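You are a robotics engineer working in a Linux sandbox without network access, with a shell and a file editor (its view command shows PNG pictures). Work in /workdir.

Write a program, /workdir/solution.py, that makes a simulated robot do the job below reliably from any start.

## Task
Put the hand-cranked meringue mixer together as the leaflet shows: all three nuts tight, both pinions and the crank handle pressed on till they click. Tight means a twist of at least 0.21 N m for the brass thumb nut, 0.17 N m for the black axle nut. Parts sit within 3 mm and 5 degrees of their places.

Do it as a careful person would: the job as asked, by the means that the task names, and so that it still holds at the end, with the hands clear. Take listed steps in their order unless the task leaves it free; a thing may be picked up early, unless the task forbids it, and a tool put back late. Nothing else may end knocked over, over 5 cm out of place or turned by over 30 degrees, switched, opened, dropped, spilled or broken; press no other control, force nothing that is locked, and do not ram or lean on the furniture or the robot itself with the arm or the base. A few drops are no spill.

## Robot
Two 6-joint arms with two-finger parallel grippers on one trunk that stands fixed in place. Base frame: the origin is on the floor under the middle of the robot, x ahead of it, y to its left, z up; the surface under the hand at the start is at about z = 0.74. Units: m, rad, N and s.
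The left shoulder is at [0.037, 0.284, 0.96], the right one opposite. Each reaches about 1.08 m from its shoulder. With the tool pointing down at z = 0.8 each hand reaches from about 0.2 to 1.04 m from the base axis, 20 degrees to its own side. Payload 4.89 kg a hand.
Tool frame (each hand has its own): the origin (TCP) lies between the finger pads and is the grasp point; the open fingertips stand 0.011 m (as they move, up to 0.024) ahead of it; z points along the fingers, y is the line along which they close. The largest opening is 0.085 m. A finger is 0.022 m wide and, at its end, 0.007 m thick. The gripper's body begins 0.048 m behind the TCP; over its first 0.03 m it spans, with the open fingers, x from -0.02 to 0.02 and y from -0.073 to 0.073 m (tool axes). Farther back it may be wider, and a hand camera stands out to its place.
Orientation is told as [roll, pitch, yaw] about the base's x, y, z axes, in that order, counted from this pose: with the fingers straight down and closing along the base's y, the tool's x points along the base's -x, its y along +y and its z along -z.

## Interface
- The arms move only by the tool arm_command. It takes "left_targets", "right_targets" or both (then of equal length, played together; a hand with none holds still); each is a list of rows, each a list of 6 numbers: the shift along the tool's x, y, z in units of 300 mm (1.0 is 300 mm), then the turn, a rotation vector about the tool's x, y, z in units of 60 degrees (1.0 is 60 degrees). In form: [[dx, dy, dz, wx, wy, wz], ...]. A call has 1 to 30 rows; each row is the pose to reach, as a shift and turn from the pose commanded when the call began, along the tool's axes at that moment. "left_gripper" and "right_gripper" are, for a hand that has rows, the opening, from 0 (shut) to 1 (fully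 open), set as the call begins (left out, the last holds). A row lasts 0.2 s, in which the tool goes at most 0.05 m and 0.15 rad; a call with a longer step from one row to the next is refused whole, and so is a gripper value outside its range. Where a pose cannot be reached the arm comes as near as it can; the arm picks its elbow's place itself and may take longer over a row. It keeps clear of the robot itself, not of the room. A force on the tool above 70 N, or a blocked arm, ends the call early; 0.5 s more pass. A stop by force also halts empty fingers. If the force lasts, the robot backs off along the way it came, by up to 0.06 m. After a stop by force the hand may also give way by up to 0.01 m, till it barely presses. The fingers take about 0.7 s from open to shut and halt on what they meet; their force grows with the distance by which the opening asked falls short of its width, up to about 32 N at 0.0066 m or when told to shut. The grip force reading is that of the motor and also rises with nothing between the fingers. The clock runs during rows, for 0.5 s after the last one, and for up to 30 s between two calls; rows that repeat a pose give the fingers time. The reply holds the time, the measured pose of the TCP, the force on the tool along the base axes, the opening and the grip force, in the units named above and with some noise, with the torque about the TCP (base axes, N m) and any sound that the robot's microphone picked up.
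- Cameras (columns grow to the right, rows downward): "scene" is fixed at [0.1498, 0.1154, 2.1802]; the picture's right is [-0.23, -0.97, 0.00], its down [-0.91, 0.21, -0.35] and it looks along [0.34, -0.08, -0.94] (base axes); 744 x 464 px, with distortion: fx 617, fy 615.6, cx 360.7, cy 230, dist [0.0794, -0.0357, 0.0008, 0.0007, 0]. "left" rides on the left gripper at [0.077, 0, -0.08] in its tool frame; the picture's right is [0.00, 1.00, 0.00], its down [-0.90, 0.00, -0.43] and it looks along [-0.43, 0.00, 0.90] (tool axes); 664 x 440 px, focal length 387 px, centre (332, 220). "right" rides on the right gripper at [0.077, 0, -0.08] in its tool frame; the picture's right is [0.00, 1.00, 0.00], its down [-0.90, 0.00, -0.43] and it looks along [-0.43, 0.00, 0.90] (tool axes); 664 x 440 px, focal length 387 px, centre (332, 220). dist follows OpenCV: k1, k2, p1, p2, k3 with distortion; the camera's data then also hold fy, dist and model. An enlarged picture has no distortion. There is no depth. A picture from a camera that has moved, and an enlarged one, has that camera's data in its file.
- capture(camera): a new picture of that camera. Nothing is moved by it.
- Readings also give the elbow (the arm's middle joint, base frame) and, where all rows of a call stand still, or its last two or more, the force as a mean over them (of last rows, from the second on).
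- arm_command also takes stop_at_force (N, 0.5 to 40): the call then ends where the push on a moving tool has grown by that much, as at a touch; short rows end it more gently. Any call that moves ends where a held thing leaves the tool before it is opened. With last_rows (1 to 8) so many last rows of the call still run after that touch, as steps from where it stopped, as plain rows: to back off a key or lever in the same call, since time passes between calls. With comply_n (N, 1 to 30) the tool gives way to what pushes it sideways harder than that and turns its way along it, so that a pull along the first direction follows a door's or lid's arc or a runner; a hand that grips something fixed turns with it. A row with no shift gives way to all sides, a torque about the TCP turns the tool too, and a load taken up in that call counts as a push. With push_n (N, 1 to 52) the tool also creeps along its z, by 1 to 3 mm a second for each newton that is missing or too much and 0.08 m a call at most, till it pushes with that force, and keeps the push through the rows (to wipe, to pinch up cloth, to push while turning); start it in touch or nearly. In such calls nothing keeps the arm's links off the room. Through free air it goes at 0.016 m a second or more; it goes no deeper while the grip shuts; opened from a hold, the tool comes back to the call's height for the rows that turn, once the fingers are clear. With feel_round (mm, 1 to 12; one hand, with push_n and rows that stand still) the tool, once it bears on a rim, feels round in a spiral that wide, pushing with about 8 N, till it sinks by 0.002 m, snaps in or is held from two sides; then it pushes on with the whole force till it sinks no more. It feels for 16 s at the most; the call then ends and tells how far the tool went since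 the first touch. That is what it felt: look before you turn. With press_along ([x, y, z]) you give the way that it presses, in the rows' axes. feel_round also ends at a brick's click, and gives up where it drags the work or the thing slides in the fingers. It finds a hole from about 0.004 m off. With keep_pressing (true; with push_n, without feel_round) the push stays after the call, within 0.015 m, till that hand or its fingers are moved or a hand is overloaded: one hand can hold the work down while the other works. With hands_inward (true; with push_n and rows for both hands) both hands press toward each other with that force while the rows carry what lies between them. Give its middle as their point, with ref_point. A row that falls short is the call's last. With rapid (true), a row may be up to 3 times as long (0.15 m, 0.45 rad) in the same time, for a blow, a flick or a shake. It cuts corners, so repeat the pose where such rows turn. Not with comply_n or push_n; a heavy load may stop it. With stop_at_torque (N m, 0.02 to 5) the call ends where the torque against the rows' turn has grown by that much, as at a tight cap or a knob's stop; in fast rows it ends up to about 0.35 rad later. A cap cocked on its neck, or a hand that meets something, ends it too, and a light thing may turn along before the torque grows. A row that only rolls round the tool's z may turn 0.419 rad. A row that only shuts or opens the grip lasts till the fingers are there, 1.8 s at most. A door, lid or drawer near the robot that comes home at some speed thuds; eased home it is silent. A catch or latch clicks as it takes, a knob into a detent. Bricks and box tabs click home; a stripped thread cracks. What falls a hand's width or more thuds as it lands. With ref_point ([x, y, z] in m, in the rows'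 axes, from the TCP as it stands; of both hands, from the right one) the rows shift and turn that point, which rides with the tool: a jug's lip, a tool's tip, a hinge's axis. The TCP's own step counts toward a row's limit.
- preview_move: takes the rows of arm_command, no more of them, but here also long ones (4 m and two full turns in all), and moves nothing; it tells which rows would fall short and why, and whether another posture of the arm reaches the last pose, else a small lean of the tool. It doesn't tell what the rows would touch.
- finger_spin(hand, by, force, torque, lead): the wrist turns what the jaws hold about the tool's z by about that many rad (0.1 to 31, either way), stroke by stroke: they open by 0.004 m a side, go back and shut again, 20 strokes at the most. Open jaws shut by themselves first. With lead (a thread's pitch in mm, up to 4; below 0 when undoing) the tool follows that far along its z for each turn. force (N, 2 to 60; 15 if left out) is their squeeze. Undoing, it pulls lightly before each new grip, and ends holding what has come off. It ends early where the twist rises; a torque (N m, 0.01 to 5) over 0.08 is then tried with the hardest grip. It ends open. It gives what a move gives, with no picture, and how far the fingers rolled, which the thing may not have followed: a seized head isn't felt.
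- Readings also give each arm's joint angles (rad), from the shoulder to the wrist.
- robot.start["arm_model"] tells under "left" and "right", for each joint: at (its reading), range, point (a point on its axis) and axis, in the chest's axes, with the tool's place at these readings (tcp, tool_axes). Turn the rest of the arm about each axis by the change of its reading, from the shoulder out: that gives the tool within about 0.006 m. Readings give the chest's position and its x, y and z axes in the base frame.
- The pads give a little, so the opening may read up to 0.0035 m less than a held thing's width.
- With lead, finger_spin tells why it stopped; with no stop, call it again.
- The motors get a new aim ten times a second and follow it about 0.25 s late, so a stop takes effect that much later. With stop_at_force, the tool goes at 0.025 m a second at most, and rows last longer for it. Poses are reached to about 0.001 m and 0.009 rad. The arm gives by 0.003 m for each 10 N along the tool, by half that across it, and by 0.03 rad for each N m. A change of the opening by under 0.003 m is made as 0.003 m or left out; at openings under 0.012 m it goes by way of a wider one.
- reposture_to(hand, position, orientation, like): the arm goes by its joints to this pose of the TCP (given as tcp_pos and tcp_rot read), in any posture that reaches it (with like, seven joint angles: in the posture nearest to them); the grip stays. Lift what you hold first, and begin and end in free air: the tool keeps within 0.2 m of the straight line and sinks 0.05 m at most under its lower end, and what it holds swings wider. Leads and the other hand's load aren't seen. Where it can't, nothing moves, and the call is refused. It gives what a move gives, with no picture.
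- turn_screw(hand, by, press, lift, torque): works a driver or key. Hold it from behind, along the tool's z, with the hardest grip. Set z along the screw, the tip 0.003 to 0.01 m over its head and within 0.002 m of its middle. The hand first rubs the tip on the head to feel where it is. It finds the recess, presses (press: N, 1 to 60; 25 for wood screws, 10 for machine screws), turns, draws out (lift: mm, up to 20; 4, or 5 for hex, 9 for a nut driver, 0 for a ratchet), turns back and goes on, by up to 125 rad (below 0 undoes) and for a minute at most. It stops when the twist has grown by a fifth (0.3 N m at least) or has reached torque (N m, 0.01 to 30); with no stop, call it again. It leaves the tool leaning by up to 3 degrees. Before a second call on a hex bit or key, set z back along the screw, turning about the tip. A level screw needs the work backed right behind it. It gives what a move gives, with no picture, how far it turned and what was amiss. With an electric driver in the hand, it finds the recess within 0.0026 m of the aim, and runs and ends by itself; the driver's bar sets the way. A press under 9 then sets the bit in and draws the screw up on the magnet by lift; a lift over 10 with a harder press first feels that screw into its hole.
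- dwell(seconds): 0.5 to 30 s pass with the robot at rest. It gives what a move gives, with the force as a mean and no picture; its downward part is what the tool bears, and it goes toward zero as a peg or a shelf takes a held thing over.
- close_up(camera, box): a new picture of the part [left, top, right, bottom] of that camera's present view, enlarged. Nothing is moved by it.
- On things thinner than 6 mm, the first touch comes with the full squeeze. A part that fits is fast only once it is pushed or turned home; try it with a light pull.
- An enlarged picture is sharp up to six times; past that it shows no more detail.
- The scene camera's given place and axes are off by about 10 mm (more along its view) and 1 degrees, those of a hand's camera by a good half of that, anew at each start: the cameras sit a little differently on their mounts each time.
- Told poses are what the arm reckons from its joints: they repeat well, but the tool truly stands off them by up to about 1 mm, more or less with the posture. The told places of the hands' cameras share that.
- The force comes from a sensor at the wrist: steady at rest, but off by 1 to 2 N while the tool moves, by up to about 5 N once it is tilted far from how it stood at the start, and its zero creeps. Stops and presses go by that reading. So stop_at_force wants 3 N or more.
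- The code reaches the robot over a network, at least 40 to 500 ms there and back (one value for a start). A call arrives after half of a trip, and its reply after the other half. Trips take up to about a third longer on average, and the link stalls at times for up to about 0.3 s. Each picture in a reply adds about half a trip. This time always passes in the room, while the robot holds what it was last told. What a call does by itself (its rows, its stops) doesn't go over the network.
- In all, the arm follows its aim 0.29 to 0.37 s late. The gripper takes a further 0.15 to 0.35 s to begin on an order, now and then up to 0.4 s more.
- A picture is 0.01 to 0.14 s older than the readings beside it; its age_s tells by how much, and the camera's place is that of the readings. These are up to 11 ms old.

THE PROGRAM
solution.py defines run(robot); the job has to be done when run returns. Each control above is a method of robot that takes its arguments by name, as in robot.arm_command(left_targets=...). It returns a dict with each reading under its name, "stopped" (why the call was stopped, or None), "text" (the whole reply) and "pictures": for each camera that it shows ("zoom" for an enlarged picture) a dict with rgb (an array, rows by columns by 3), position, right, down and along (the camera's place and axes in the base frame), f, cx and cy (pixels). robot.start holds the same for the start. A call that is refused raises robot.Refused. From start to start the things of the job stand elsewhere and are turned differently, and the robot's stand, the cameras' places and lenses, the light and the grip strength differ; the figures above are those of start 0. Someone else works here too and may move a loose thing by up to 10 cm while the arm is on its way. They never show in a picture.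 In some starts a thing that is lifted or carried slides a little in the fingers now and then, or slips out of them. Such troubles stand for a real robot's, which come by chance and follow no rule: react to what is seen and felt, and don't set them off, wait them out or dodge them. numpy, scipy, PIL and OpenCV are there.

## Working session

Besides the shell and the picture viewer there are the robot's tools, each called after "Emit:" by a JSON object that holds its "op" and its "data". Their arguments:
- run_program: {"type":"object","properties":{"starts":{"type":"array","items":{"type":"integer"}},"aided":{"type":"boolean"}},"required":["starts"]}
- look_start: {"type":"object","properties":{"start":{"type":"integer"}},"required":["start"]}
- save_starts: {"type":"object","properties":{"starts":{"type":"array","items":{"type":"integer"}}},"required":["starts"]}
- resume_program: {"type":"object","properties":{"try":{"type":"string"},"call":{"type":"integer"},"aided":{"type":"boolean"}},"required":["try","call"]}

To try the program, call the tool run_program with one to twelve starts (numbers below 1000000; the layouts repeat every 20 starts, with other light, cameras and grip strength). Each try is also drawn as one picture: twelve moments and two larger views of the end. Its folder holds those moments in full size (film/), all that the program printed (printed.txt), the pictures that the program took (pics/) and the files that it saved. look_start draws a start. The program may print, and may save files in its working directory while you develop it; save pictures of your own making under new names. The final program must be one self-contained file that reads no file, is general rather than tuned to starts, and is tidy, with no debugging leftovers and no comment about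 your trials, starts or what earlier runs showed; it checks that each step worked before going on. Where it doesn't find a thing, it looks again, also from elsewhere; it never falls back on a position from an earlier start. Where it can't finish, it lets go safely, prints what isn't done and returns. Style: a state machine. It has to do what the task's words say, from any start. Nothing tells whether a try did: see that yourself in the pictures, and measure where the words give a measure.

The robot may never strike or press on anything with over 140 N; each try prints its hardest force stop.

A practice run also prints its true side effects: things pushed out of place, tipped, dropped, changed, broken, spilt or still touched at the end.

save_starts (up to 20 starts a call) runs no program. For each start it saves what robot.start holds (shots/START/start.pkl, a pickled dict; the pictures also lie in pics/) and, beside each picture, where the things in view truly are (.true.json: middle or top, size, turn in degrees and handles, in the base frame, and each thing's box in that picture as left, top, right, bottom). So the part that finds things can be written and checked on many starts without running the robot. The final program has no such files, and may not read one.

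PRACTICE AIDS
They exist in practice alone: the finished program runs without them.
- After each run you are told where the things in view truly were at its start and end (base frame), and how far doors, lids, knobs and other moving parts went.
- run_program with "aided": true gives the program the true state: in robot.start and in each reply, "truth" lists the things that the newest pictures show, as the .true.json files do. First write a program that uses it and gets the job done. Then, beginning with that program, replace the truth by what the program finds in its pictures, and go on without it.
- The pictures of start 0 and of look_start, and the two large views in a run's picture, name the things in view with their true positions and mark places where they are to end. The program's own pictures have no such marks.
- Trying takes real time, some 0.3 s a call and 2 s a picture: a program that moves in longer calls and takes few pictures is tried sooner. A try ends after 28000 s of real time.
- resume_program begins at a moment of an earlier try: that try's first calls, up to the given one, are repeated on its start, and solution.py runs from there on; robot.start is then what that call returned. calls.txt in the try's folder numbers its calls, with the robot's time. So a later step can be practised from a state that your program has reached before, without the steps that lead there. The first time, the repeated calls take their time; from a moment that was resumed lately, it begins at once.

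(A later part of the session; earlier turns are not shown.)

```bash
cd /workdir; ls; ls dev; wc -l dev/*.py; cat dev/t_m3.py; cat dev/t_lib.py
```

```text
__pycache__
dev
pics
runs
shots
solution.py
start0
v
base.py
build.sh
dbg.py
geo.py
lib.py
mont.py
s0_head.py
s1_arm.py
s2_cam.py
s3_shape.py
s4_parts.py
s5_fit.py
t_cal.py
t_lib.py
t_m1.py
t_m2.py
t_m3.py
t_res19.py
x_cal.py
x_cal2.py
x_geo.py
   45 dev/base.py
   13 dev/dbg.py
   22 dev/geo.py
  644 dev/lib.py
   11 dev/mont.py
   96 dev/s0_head.py
  136 dev/s1_arm.py
   95 dev/s2_cam.py
  151 dev/s3_shape.py
   48 dev/s4_parts.py
  118 dev/s5_fit.py
   42 dev/t_cal.py
  100 dev/t_lib.py
   48 dev/t_m1.py
   28 dev/t_m2.py
   92 dev/t_m3.py
   12 dev/t_res19.py
   15 dev/x_cal.py
   27 dev/x_cal2.py
   58 dev/x_geo.py
 1801 total
def prior_free(): return np.diag([1/0.003**2]*3+[1/0.03**2]*3)
def refit2(h,kind,pose,P,rad,screens=(),tag='ref'):
    v=look(h,P,rad); h.bias=v.tool.p-h.pose.p
    e=Evidence(v,screens=[(s,v.tool@p) for s,p in screens]); s=SHAPES[kind]
    f=fit_shape(s,pose,[e],prior=(pose,prior_free()))
    print('refit',kind,(f.pose.p-pose.p)*1000,np.degrees(rotvec(f.pose.R@pose.R.T)),round(f.support,2))
    save(tag+'_'+kind,e,(s,f.pose),*[(a,v.tool@b) for a,b in screens])
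    return f.pose

def hover(R,kind,held,top,yaw=0,z=0.97,up=0.012):
    travel(R,tool_for(top,held,yaw).shifted(Z*up),z)
    return inhand(R,kind,held)
def lower(R,g,depth,force=4,step=0.002):
    goto(R,g.shifted(Z*0.003),step=0.004); print('err',at_tool(R).p-g.p,rotvec(R.pose.R@g.R.T))
    r=goto(R,g.shifted(-Z*depth),step=step,stop_at_force=force); brief(R,r,'touch'); print('short',at_tool(R).p-g.p)
def run(robot):
    t0=time.time()
    L,R=resume(robot)
    bridge=locate(R,'bridge',flat([0.6105,0.0275,0.842],-2.4),0.99)
    at=lambda x,y,z: bridge@Pose(np.array([x,y,z])*MM)
    for s,P in ((1,[.57,-.275,.749]),(-1,[.765,-.16,.749])):
        p=locate(R,'beater',flat(P),0.99)
        held=pick(R,'beater',p,p([0,0,0.0865]),0,0.008)
        R.shift(Z*0.06)
        held=hover(R,'beater',held,at(0,s*SOCKET,8),0,1.03)
        g=tool_for(at(0,s*SOCKET,8),held,0)
        lower(R,g,0.071,4,0.005)
        goto(R,g.shifted(-Z*0.080),step=0.002,stop_at_force=4); brief(R,None,'touch2'); print('short',at_tool(R).p-g.p)
        release(R,0.008); R.move(Pose([0.55,-0.2,0.97],tool_axes())); tell(R,'beater')
    for s,P in ((1,[.618,-.115,.749]),(-1,[.675,-.253,.749])):
        b=locate(R,'beater',at(0,s*SOCKET,8-75.5),0.97)
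        p=locate(R,'pinion',flat(P),0.95)
        held=pick(R,'pinion',p,p.p+Z*0.002,0 if s<0 else np.pi/2,0.025)
        top=Pose(b([0,0,0.098]))
        held=hover(R,'pinion',held,top,0,0.95)
        b=refit2(R,'beater',b,b([0,0,0.088]),0.03,[(SHAPES['pinion'],held)])
        g=tool_for(Pose(b([0,0,0.098])),held,0)
        lower(R,g,0.015)
        for f in (10,20,30,45):
            r=R.play([R.pose]*8,push_n=f); brief(R,r,'push%d'%f); print('short',at_tool(R).p-g.p)
            if 'click' in r['text']: break
        held=inhand(R,'pinion',held)
        release(R,0.025); R.move(Pose([0.55,-0.2,0.97],tool_axes())); tell(R,'pinion','beater')
    print(time.time()-t0)
    for kind,P,yaw0,tipz,w,pyaw,topz,depth in (('spacer',[.752,-.088,.740],0,0.002,0.021,0,56,0.050),('gear',[.616,-.367,.749],92,0.010,0.024,np.pi/2,56,0.037),('washer',[.695,-.215,.758],0,-0.0005,0.022,0,56,0.013),('cap nut',[.813,-.365,.749],0,0.0035,0.025,0,56,0.008)):
        p=locate(R,kind,flat(P,yaw0),0.95)
        held=pick(R,kind,p,p.p+Z*tipz,pyaw,w)
        held=hover(R,kind,held,at(AXLE,0,topz),0,0.97)
        bridge=refit2(R,'bridge',bridge,at(AXLE,0,30).p,0.045,[(SHAPES[kind],held)])
        g=tool_for(at(AXLE,0,topz),held,0)
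        lower(R,g,depth,4,0.003)
        if kind=='cap nut': break
        release(R,w,0.05,0.008); R.move(Pose([0.55,-0.2,0.99],tool_axes())); tell(R,kind)
    print(time.time()-t0)
    for k in range(6):
        r=R.call('finger_spin',hand='right',by=31,force=15,torque=0.24,lead=1.0); brief(R,r,'spin'); print('short',at_tool(R).p-g.p,time.time()-t0)
        if r['stopped']: break
    R.shift(Z*0.05); R.move(Pose([0.55,-0.2,0.99],tool_axes())); tell(R,'black','gear','washer','stand')
    gear=locate(R,'gear',at(AXLE,0,21),0.99)
    t=truth(R.readings,'handle'); 
    c=np.array([.715,-.340,.759]); s=SHAPES['handle']; evs=[]
    for dx in (0.06,-0.06):
        travel(R,Pose([c[0]+dx,c[1],0.93],tool_axes()),0.93); evs.append(Evidence(look(R,c,0.04)))
    f=max((fit_shape(s,Pose(c-a*0.028,swing(Z,a)),evs,(6,4,3,2,1.2,0.7)) for a in (unit(level(D(k))+Z*0.1) for k in range(0,360,15))),key=lambda f:f.support)
    p=f.pose; print('handle',p.p,p.axis,f.support); save('handle',evs[0],(s,p))
    yaw=heading(-p.axis); lean=-D(14)
    Rg=tool_axes(yaw,lean); cen=p([0,0,0.045]); cen[2]=0.749+0.0045
    g=Pose(cen-Rg[:,2]*fingertip(0.022),Rg)
    R.grip(0.036); travel(R,g.shifted(Z*0.04),0.93); goto(R,g,step=0.005,stop_at_force=5); brief(R,None,'down'); r=R.grip(0); brief(R,r,'shut')
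    held=at_tool(R).inv@p; R.shift(Z*0.04); held=inhand(R,'handle',held)
    for yw in (-70,-60,-110):
        Rt=tool_axes(D(yw),D(70)); Rt=swing(Rt@held.axis,Z)@Rt
        g=Pose(np.array([0.40,-0.15,0.74])-Rt@held.p,Rt)
        if R.linkage.solve(g): break
    R.move(Pose([0.42,-0.25,0.93],tool_axes(D(yw)))); R.move(g.shifted(Z*0.1)); held=inhand(R,'handle',held)
    Rt=swing(Rt@held.axis,Z)@Rt; g=Pose(np.array([0.40,-0.15,0.74])-Rt@held.p,Rt)
    goto(R,g.shifted(Z*0.01)); r=goto(R,g.shifted(-Z*0.004),step=0.002,stop_at_force=4); brief(R,r,'stand'); print('short',at_tool(R).p-g.p)
    r=R.grip(0.04); R.shift(-R.pose.axis*0.04,step=0.01); R.shift(Z*0.1); tell(R,'handle')
    R.move(Pose([0.42,-0.2,0.93],tool_axes()))
    p=locate(R,'handle',flat([0.40,-0.15,0.74]))
    held=pick(R,'handle',p,p([0,0,0.036]),0,0.0225)
    top=Pose(gear([CRANK*MM,0,0.028]))
    held=hover(R,'handle',held,top,0,0.99,0.03)
    gear=refit2(R,'gear',gear,gear([0.01,0,0.015]),0.045,[(SHAPES['handle'],held)])
    g=tool_for(Pose(gear([CRANK*MM,0,0.028])),held,0)
    lower(R,g,0.022)
    for f in (10,20,30,45):
        r=R.play([R.pose]*8,push_n=f); brief(R,r,'push%d'%f); print('short',at_tool(R).p-g.p)
        if 'click' in r['text']: break
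    release(R,0.0225); R.move(Pose([0.55,-0.2,0.99],tool_axes())); tell(R,'handle','gear','stand')
    R.move(aim(R,bridge.p,0.26,tool_axes(0,-0.6))); save('final',Evidence(look(R,bridge.p,0.08)),(SHAPES['bridge'],bridge))
    print(time.time()-t0)
D = np.radians
def look(h, P, rad):
    camera = h.pose @ h.mount
    local = camera.inv(P); f = 386.8
    uv = np.array([332, 220]) + f * local[:2] / local[2]
    half = np.minimum(max(rad * f / local[2], 37) * np.array([664 / 440, 1]), [332, 220])
    c = np.clip(uv, half, [664, 440] - half)
    r = h.robot.close_up(camera=h.name, box=[int(v) for v in (*(c - half), *(c + half))]) if half[1] < 200 else h.robot.capture(camera=h.name)
    pic = r['pictures'].get('zoom') or r['pictures'][h.name]
    h.readings['truth'] = r.get('truth')
    return View(pic, h.mount, h.opening)
def overlay(ev,shape,pose,im=None,gain=1.4):
    if im is None: im=np.clip(ev.view.rgb*gain,0,255).astype(np.uint8).copy()
    e=ev.edges(shape,pose)
    for q,o in zip(ev.view.project(pose(e[0])),e[3]): cv2.circle(im,(int(round(q[0]*16)),int(round(q[1]*16))),18,(0,255,0) if o else (255,0,255),-1,cv2.LINE_AA,4)
    return im
N=[0]
def save(tag, ev, *sp):
    im=None
    for s,p in sp: im=overlay(ev,s,p,im)
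    N[0]+=1
    cv2.imwrite(f'o{N[0]:03d}_{tag}.jpg', im[::-1,::-1,::-1])
    v=ev.view
    dump(f'd{N[0]:03d}_{tag}', dict(rgb=v.rgb,f=v.f,centre=v.centre,tool=(v.tool.p,v.tool.R),camera=(v.camera.p,v.camera.R),opening=v.opening,poses=[(p.p,p.R) for s,p in sp]))
def aim(h, P, dist, R, up=0.0):
    d = R @ h.mount.R @ np.array([0, -np.sin(up), np.cos(up)])
    return Pose(np.array(P) - d * dist - R @ h.mount.p, R)
def park(h): travel(h, Pose([0.36, h.side * 0.40, 1.02], tool_axes()))
def travel(h, goal, z=0.97):
    p=h.pose
    if norm((goal.p-p.p)[:2])<0.05 and angle_between(goal.R[:,0],p.R[:,0])<0.3: return h.move(goal)
    z=max(z,goal.p[2]); pts=[p]
    if p.p[2]<z-0.005: pts.append(Pose([*p.p[:2],z],p.R))
    pts+= [Pose([*goal.p[:2],z],goal.R),goal]
    poses=[]
    for a,b in zip(pts,pts[1:]): poses+=h.line(a,b)
    return h.play(poses+[goal]*2)
def calib(h):
    V=[]
    for yaw, lean, dist, P in [(0,-0.7,0.42,(0.85,0,0.88)),(-0.9,-0.3,0.40,(0.8,0,0.78)),(-1.5,0.0,0.38,(0.74,0,0.78)),(0,0,0.36,(0.78,0,0.78)),(0.9,-0.3,0.38,(0.78,-0.03*h.side,0.78)),(0,-0.35,0.42,(0.82,0,0.8))]:
        g = aim(h, P, dist, tool_axes(yaw*h.side, lean), 0.1)
        if h.linkage.solve(g) is None: print('unreach',yaw,lean); continue
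        h.move(g, rest=3); V.append(View(h.robot.capture(camera=h.name)['pictures'][h.name],h.mount,h.opening))
    h.mount,P=calibrate(V)
    print('mount',h.name,repr(h.mount.p-CAMERA_ON_TOOL.p),repr(rotvec(h.mount.R@CAMERA_ON_TOOL.R.T)),len(P))
def best(shape,pose,evs,spins,prior=None,spans=(3,2,1.2,0.7)):
    return max((fit_shape(shape,pose.spun(a),evs,spans,None if prior is None else (pose.spun(a),prior)) for a in spins),key=lambda f:f.support)
def spins(kind):
    s=SHAPES[kind]
    return np.arange(3)*s.period/3 if 0<s.period<1 else np.arange(3)*D(2.4) if kind=='gear' else [0]
def locate(h,kind,guess,z=0.93):
    s=SHAPES[kind]; c=guess((s.low+s.high)/2); evs=[]
    for dx in (0.06,-0.06):
        travel(h,Pose([c[0]+dx,c[1],z],tool_axes()),z) if dx>0 else h.move(Pose([c[0]+dx,c[1],z],tool_axes()))
        evs.append(Evidence(look(h,c,min(s.reach,0.07)+0.008)))
    f=best(s,guess,evs,spins(kind))
    print('locate',kind,f.pose.p,f.pose.axis,np.degrees(heading(f.pose.R[:,0])).round(1),round(f.support,2), 'bias',evs[1].view.tool.p-h.pose.p)
    for e in evs: save('loc_'+kind,e,(s,f.pose))
    h.bias=evs[1].view.tool.p-h.pose.p
    return f.pose
def at_tool(h): return h.pose.shifted(h.bias)
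def goto(h,goal,**k): return h.move(goal.shifted(-h.bias),**k)
def pick(h,kind,pose,tip,yaw,width,extra=0.012):
    """tip: fingertip point (world)"""
    g=Pose(tip+Z*fingertip(width),tool_axes(yaw))
    h.grip(width+extra)
    travel(h,g.shifted(Z*0.04),0.93)
    r=goto(h,g.shifted(Z*0.01),step=0.015,rest=0)
    r=goto(h,g,step=0.004,stop_at_force=5); brief(h,r,'down')
    r=h.grip(0); brief(h,r,'shut')
    held=at_tool(h).inv@pose
    h.shift(Z*0.03,step=0.01,rest=3); brief(h,None,'lift')
    return inhand(h,kind,held)
def inhand(h,kind,held):
    s=SHAPES[kind]
    v=look(h,(at_tool(h)@held)((s.low+s.high)/2),min(s.reach,0.06)+0.004); e=Evidence(v)
    p=v.tool@held
    f=best(s,p,[e],spins(kind),np.diag([1/0.002**2]*3+[1/0.05**2]*3))
    new=v.tool.inv@f.pose
    print('inhand',kind,held.p*1000,'->',new.p*1000,'axis',new.axis,round(f.support,2))
    save('hand_'+kind,e,(s,f.pose))
    return new
def refit(h,kind,pose,P,rad,screens=(),tag='ref'):
    v=look(h,P,rad); h.bias=v.tool.p-h.pose.p
    e=Evidence(v,screens=[(s,v.tool@p) for s,p in screens]); s=SHAPES[kind]
    f=fit_shape(s,pose,[e],prior=(pose,np.diag([1/0.003**2]*2+[1/0.0005**2]+[1/0.002**2]*2+[1/0.02**2])))
    print('refit',kind,(f.pose.p-pose.p)*1000,np.degrees(rotvec(f.pose.R@pose.R.T)),round(f.support,2),'bias',h.bias*1000)
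    save(tag+'_'+kind,e,(s,f.pose),*[(a,v.tool@b) for a,b in screens])
    return f.pose
def tool_for(seat,held,yaw):
    R=tool_axes(yaw); R=swing(R@held.axis,seat.axis)@R
    return Pose(seat.p-R@held.p,R)
def truth(rd,name): return [t for t in rd['truth'] if name in t['name']]
def tell(h,*names):
    r=h.robot.capture(camera='scene')
    for t in r.get('truth') or []:
        if any(n in t['name'] for n in names): print('   truth',t['name'],t['centre'],t['yaw'],t['tilt'],t['foot_top_z'])
def flat(p,yaw=0): return Pose(p,turn(Z*D(yaw)))
def release(h,width,up=0.04,extra=0.012):
    r=h.grip(width+extra); brief(h,r,'open'); h.shift(Z*up,step=0.015)
```

```bash
cd /workdir; cat dev/s0_head.py dev/s1_arm.py dev/s2_cam.py
```

```text
"""Assembles the hand-cranked meringue mixer in the order of its leaflet."""
import itertools
from dataclasses import dataclass, field

import cv2
import numpy as np
from scipy.optimize import least_squares
from scipy.spatial.transform import Rotation

MM = 0.001
X, Y, Z = np.eye(3)
TOOL_DOWN = np.diag([-1.0, 1.0, -1.0])


class Trouble(Exception):
    """A step did not work out; the state machine looks again and retries."""


# ---------------------------------------------------------------- geometry

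def unit(v):
    v = np.asarray(v, float)
    return v / np.maximum(np.linalg.norm(v, axis=-1, keepdims=True), 1e-12)


def norm(v):
    return np.linalg.norm(v, axis=-1)


def turn(rotvec):
    return Rotation.from_rotvec(rotvec).as_matrix()


def rotvec(matrix):
    return Rotation.from_matrix(matrix).as_rotvec()


def wrap(angle, period=2 * np.pi):
    return (angle + period / 2) % period - period / 2


def angle_between(a, b):
    return float(np.arccos(np.clip(unit(a) @ unit(b), -1, 1)))


def swing(a, b):
    """The shortest rotation that takes direction a to direction b."""
    axis = np.cross(a, b)
    if norm(axis) < 1e-9:
        axis = np.cross(a, X if abs(a[0]) < 0.9 else Y)
    return turn(unit(axis) * angle_between(a, b))


def heading(v):
    return float(np.arctan2(v[1], v[0]))


def level(angle):
    return np.array([np.cos(angle), np.sin(angle), 0.0])


def tool_axes(yaw=0.0, lean=0.0):
    """Fingers down, turned by yaw; a positive lean raises the camera's side."""
    return turn(Z * yaw) @ turn(Y * lean) @ TOOL_DOWN


class Pose:
    """A rigid placement: position p and axes R."""

    def __init__(self, p=(0, 0, 0), R=np.eye(3)):
        self.p, self.R = np.array(p, float), np.array(R, float)

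    def __matmul__(self, other):
        return Pose(self.p + self.R @ other.p, self.R @ other.R)

    def __call__(self, points):
        return np.asarray(points, float) @ self.R.T + self.p

    @property
    def inv(self):
        return Pose(-self.R.T @ self.p, self.R.T)

    @property
    def axis(self):
        return self.R[:, 2]

    def shifted(self, by):
        return Pose(self.p + by, self.R)

    def spun(self, angle):
        return Pose(self.p, self.R @ turn(Z * angle))

    def nudged(self, step):
        """Shifted by step[:3] and turned about its own origin by step[3:]."""
        return Pose(self.p + step[:3], turn(step[3:]) @ self.R)


# ---------------------------------------------------------------- arms

CAMERA_ON_TOOL = Pose([0.077, 0, -0.08],
                      np.array([[0, 1, 0], [-0.9032, 0, -0.4292], [-0.4292, 0, 0.9032]]).T)
FULL_OPENING = 0.085


class Linkage:
    """Closed-form inverse kinematics of one arm, in the posture it starts in."""

    def __init__(self, model, chest):
        points, axes = chest(model["point"]), np.array(model["axis"]) @ chest.R.T
        tool = Pose(chest(model["tcp"]), chest.R @ np.array(model["tool_axes"]).T)
        side = unit(axes[1])
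        self.base = points[0]
        self.hand_length = float((tool.p - points[5]) @ tool.axis)
        wrist = tool.p - tool.axis * self.hand_length
        self.offsets = [float((q - self.base) @ side) for q in (points[1], points[3], points[4], wrist)]
        self.upper = float(norm(np.cross(points[3] - points[1], side)))
        self.fore = float(norm(np.cross(points[4] - points[3], side)))
        forward = unit(np.cross(tool.axis, side))
        self.wrist_length = float((wrist - points[5]) @ forward)
        self.roll_limit = model["range"][6][1]
        self.roll_sign = float(np.sign(axes[6] @ tool.axis))
        self.roll_zero = model["at"][6] - self.roll_sign * self._roll(tool, forward)

    @staticmethod
    def _roll(tool, forward):
        return np.arctan2(forward @ tool.R[:, 1], -forward @ tool.R[:, 0])

    def solve(self, tool):
        """The last joint's angle and the corners of the arm, or None out of reach."""
        wrist = tool.p - tool.axis * self.hand_length
        span = norm((wrist - self.base)[:2])
        if span < abs(self.offsets[3]) + 0.09:
            return None
        ahead = level(heading(wrist - self.base) - np.arcsin(self.offsets[3] / span))
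        side = np.cross(Z, ahead)
        forward = np.cross(tool.axis, side)
        if norm(forward) < 0.3:
            return None
        forward = unit(forward)
        knuckle = wrist - forward * self.wrist_length
        u, w = (knuckle - self.base) @ ahead, knuckle[2] - self.base[2]
        reach = np.hypot(u, w)
        if not 0.2 < reach < self.upper + self.fore - 0.012:
            return None
        rise = np.arctan2(w, u) + np.arccos((self.upper ** 2 + reach ** 2 - self.fore ** 2) / (2 * self.upper * reach))
        elbow = self.base + self.upper * (ahead * np.cos(rise) + Z * np.sin(rise)) + side * self.offsets[1]
        forearm_end = knuckle + side * (self.offsets[2] - self.offsets[3])
        roll = wrap(self.roll_zero + self.roll_sign * self._roll(tool, forward))
        return roll, (elbow, forearm_end, knuckle, wrist, side, forward)


class Hand:
    """One arm with its gripper: readings and straight moves."""

    def __init__(self, robot, name, readings):
        self.robot, self.name, self.readings = robot, name, readings
        self.side = 1 if name == "left" else -1
        chest = Pose(readings["chest position"], np.array(readings["chest axes"]).T)
        self.linkage = Linkage(robot.start["arm_model"][name], chest)
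        self.mount = CAMERA_ON_TOOL

    def read(self, key):
        return np.array(self.readings[f"{self.name}_{key}"], float)

    @property
    def pose(self):
        return Pose(self.read("tcp_pos"), Rotation.from_euler("xyz", self.read("tcp_rot")).as_matrix() @ TOOL_DOWN)

    @property
    def opening(self):
        return float(self.read("opening"))

    @property
    def force(self):
        return self.read("contact_force")

    def call(self, control, **arguments):
        try:
            reply = getattr(self.robot, control)(**arguments)
        except self.robot.Refused as refusal:
            raise Trouble(f"{control} was refused: {refusal}") from None
        self.readings.update(reply)
        return reply

    def play(self, poses, opening=None, **options):
        """Runs through the poses, one a row; returns the last reply."""
        start, reply = self.pose, None
        while poses:
            rows = []
            for pose in poses[:30]:
                step = start.inv @ pose
                spin = rotvec(step.R)
                if rows and norm(spin) > 2.8:
                    break
                rows.append([float(v) for v in (*step.p / 0.3, *spin / np.radians(60))])
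            arguments = {f"{self.name}_targets": rows}
            if opening is not None:
                arguments[f"{self.name}_gripper"] = float(np.clip(opening / FULL_OPENING, 0, 1))
            reply = self.call("arm_command", **arguments, **options)
            if reply["stopped"]:
                break
            start, poses = poses[len(rows) - 1], poses[len(rows):]
        return reply

    def line(self, start, goal, step=0.04):
        """Poses along a straight line, rolled the way that the wrist allows; None if out of reach."""
        tilt = rotvec(swing(start.axis, goal.axis)) if angle_between(start.axis, goal.axis) > 1e-6 else np.zeros(3)
        roll = rotvec((turn(tilt) @ start.R).T @ goal.R)[2]
        for spin in (roll, roll - 2 * np.pi * np.sign(roll)):
            count = int(max(norm(goal.p - start.p) / step, np.hypot(spin, norm(tilt)) / min(0.13, step * 8))) + 1
            poses = [Pose(start.p + (goal.p - start.p) * t, turn(tilt * t) @ start.R).spun(spin * t)
                     for t in np.arange(count + 1) / count]
            solved = [self.linkage.solve(pose) for pose in poses]
            if any(s is None for s in solved):
                return None
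            rolls = np.unwrap([s[0] for s in solved])
            if np.all(np.abs(rolls) <= max(self.linkage.roll_limit - 0.04, abs(rolls[0]))):
                return poses[1:]
        return None

    def move(self, goal, step=0.04, rest=2, opening=None, **options):
        poses = self.line(self.pose, goal, step)
        if poses is None:
            raise Trouble(f"the {self.name} hand cannot reach {goal.p.round(3)}")
        return self.play(poses + [goal] * rest, opening, **options)

    def shift(self, by, **options):
        return self.move(self.pose.shifted(by), **options)

    def grip(self, opening, rows=1):
        return self.play([self.pose] * rows, opening)


# ---------------------------------------------------------------- cameras

class View:
    """A picture with the corrected pose of its camera and the hand that took it."""

    def __init__(self, picture, mount, opening):
        axes = np.array([picture["right"], picture["down"], picture["along"]], float).T
        told = Pose(picture["position"], Rotation.from_matrix(axes).as_matrix())
        self.tool = told @ CAMERA_ON_TOOL.inv
        self.camera = self.tool @ mount
        self.rgb, self.opening = picture["rgb"], opening
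        self.f, self.centre = float(picture["f"]), np.array([picture["cx"], picture["cy"]], float) - 0.5
        self.size = np.array(self.rgb.shape[1::-1])

    def project(self, points):
        local = (np.asarray(points, float) - self.camera.p) @ self.camera.R
        return self.centre + self.f * local[..., :2] / np.maximum(local[..., 2:], 1e-3)

    def depth(self, points):
        return (np.asarray(points, float) - self.camera.p) @ self.camera.axis

    def local_rays(self, pixels):
        flat = (np.asarray(pixels, float) - self.centre) / self.f
        return unit(np.concatenate([flat, np.ones(flat.shape[:-1] + (1,))], -1))

    def rays(self, pixels):
        return self.local_rays(pixels) @ self.camera.R.T

    def on_plane(self, pixels, height):
        rays = self.rays(pixels)
        return self.camera.p + rays * (height - self.camera.p[2]) / np.minimum(rays[..., 2:], -1e-3)

    def shows(self, pixels, margin=2):
        return np.all((pixels >= margin) & (pixels <= self.size - 1 - margin), axis=-1)


def meet(origins_a, rays_a, origins_b, rays_b):
    """Where pairs of rays pass each other, and the angle by which they miss."""
    across = np.cross(rays_a, rays_b)
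    base = origins_b - origins_a
    square = np.maximum(np.sum(across * across, -1), 1e-9)
    along_a = np.sum(np.cross(base, rays_b) * across, -1) / square
    along_b = np.sum(np.cross(base, rays_a) * across, -1) / square
    points = (origins_a + rays_a * along_a[..., None] + origins_b + rays_b * along_b[..., None]) / 2
    miss = np.sum(base * across, -1) / np.sqrt(square) / np.maximum(np.hypot(along_a, along_b), 0.1)
    return points, np.where(np.minimum(along_a, along_b) > 0.12, miss, 1.0)


def matched_rays(views):
    """Features seen in two views: the views' numbers and the rays in their cameras."""
    sift, matcher = cv2.SIFT_create(3000, contrastThreshold=0.012, enable_precise_upscale=True), cv2.BFMatcher()
    found = []
    for view in views:
        gray = cv2.cvtColor(view.rgb, cv2.COLOR_RGB2GRAY)
        gray = cv2.convertScaleAbs(gray, alpha=220 / max(np.percentile(gray, 99), 1))
        points, descriptors = sift.detectAndCompute(gray, None)
        found.append((view.local_rays([p.pt for p in points]), descriptors))
    matches = []
    for i, j in itertools.combinations(range(len(views)), 2):
        for best, second in matcher.knnMatch(found[i][1], found[j][1], k=2):
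            if best.distance < 0.7 * second.distance:
                matches.append((i, j, found[i][0][best.queryIdx], found[j][0][best.trainIdx]))
    return [np.array(column) for column in zip(*matches)]


def calibrate(views):
    """Finds the camera's mount from overlapping views; also gives the points they share."""
    first, second, rays_a, rays_b = matched_rays(views)
    spread = np.concatenate([[8 * MM] * 3, [0.012] * 3] + [[0.15 * MM] * 3 + [0.0003] * 3] * len(views))

    def intersect(x, keep):
        steps = (x * spread).reshape(-1, 6)
        mount = CAMERA_ON_TOOL.nudged(steps[0])
        cameras = [view.tool.nudged(step) @ mount for view, step in zip(views, steps[1:])]
        origins, axes = np.array([c.p for c in cameras]), np.array([c.R for c in cameras])
        i, j = first[keep], second[keep]
        return meet(origins[i], np.einsum("nij,nj->ni", axes[i], rays_a[keep]),
                    origins[j], np.einsum("nij,nj->ni", axes[j], rays_b[keep]))

    x, everything = np.zeros(len(spread)), np.ones(len(first), bool)
    for gate in (0.03, 0.008, 0.003, 0.0015):
        keep = np.abs(intersect(x, everything)[1]) < gate
        if keep.sum() < 150:
            raise Trouble("too few features to calibrate the camera")

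        def residuals(y):
            miss = intersect(y, keep)[1] / gate * 3
            return np.concatenate([np.arcsinh(miss) * gate / 0.003, y])

        x = least_squares(residuals, x, method="lm", max_nfev=8 * len(x)).x
    mount = CAMERA_ON_TOOL.nudged((x * spread)[:6])
    wide = keep & (norm(np.array([v.tool.p for v in views])[first] - np.array([v.tool.p for v in views])[second]) > 0.06)
    return mount, intersect(x, wide)[0]
```

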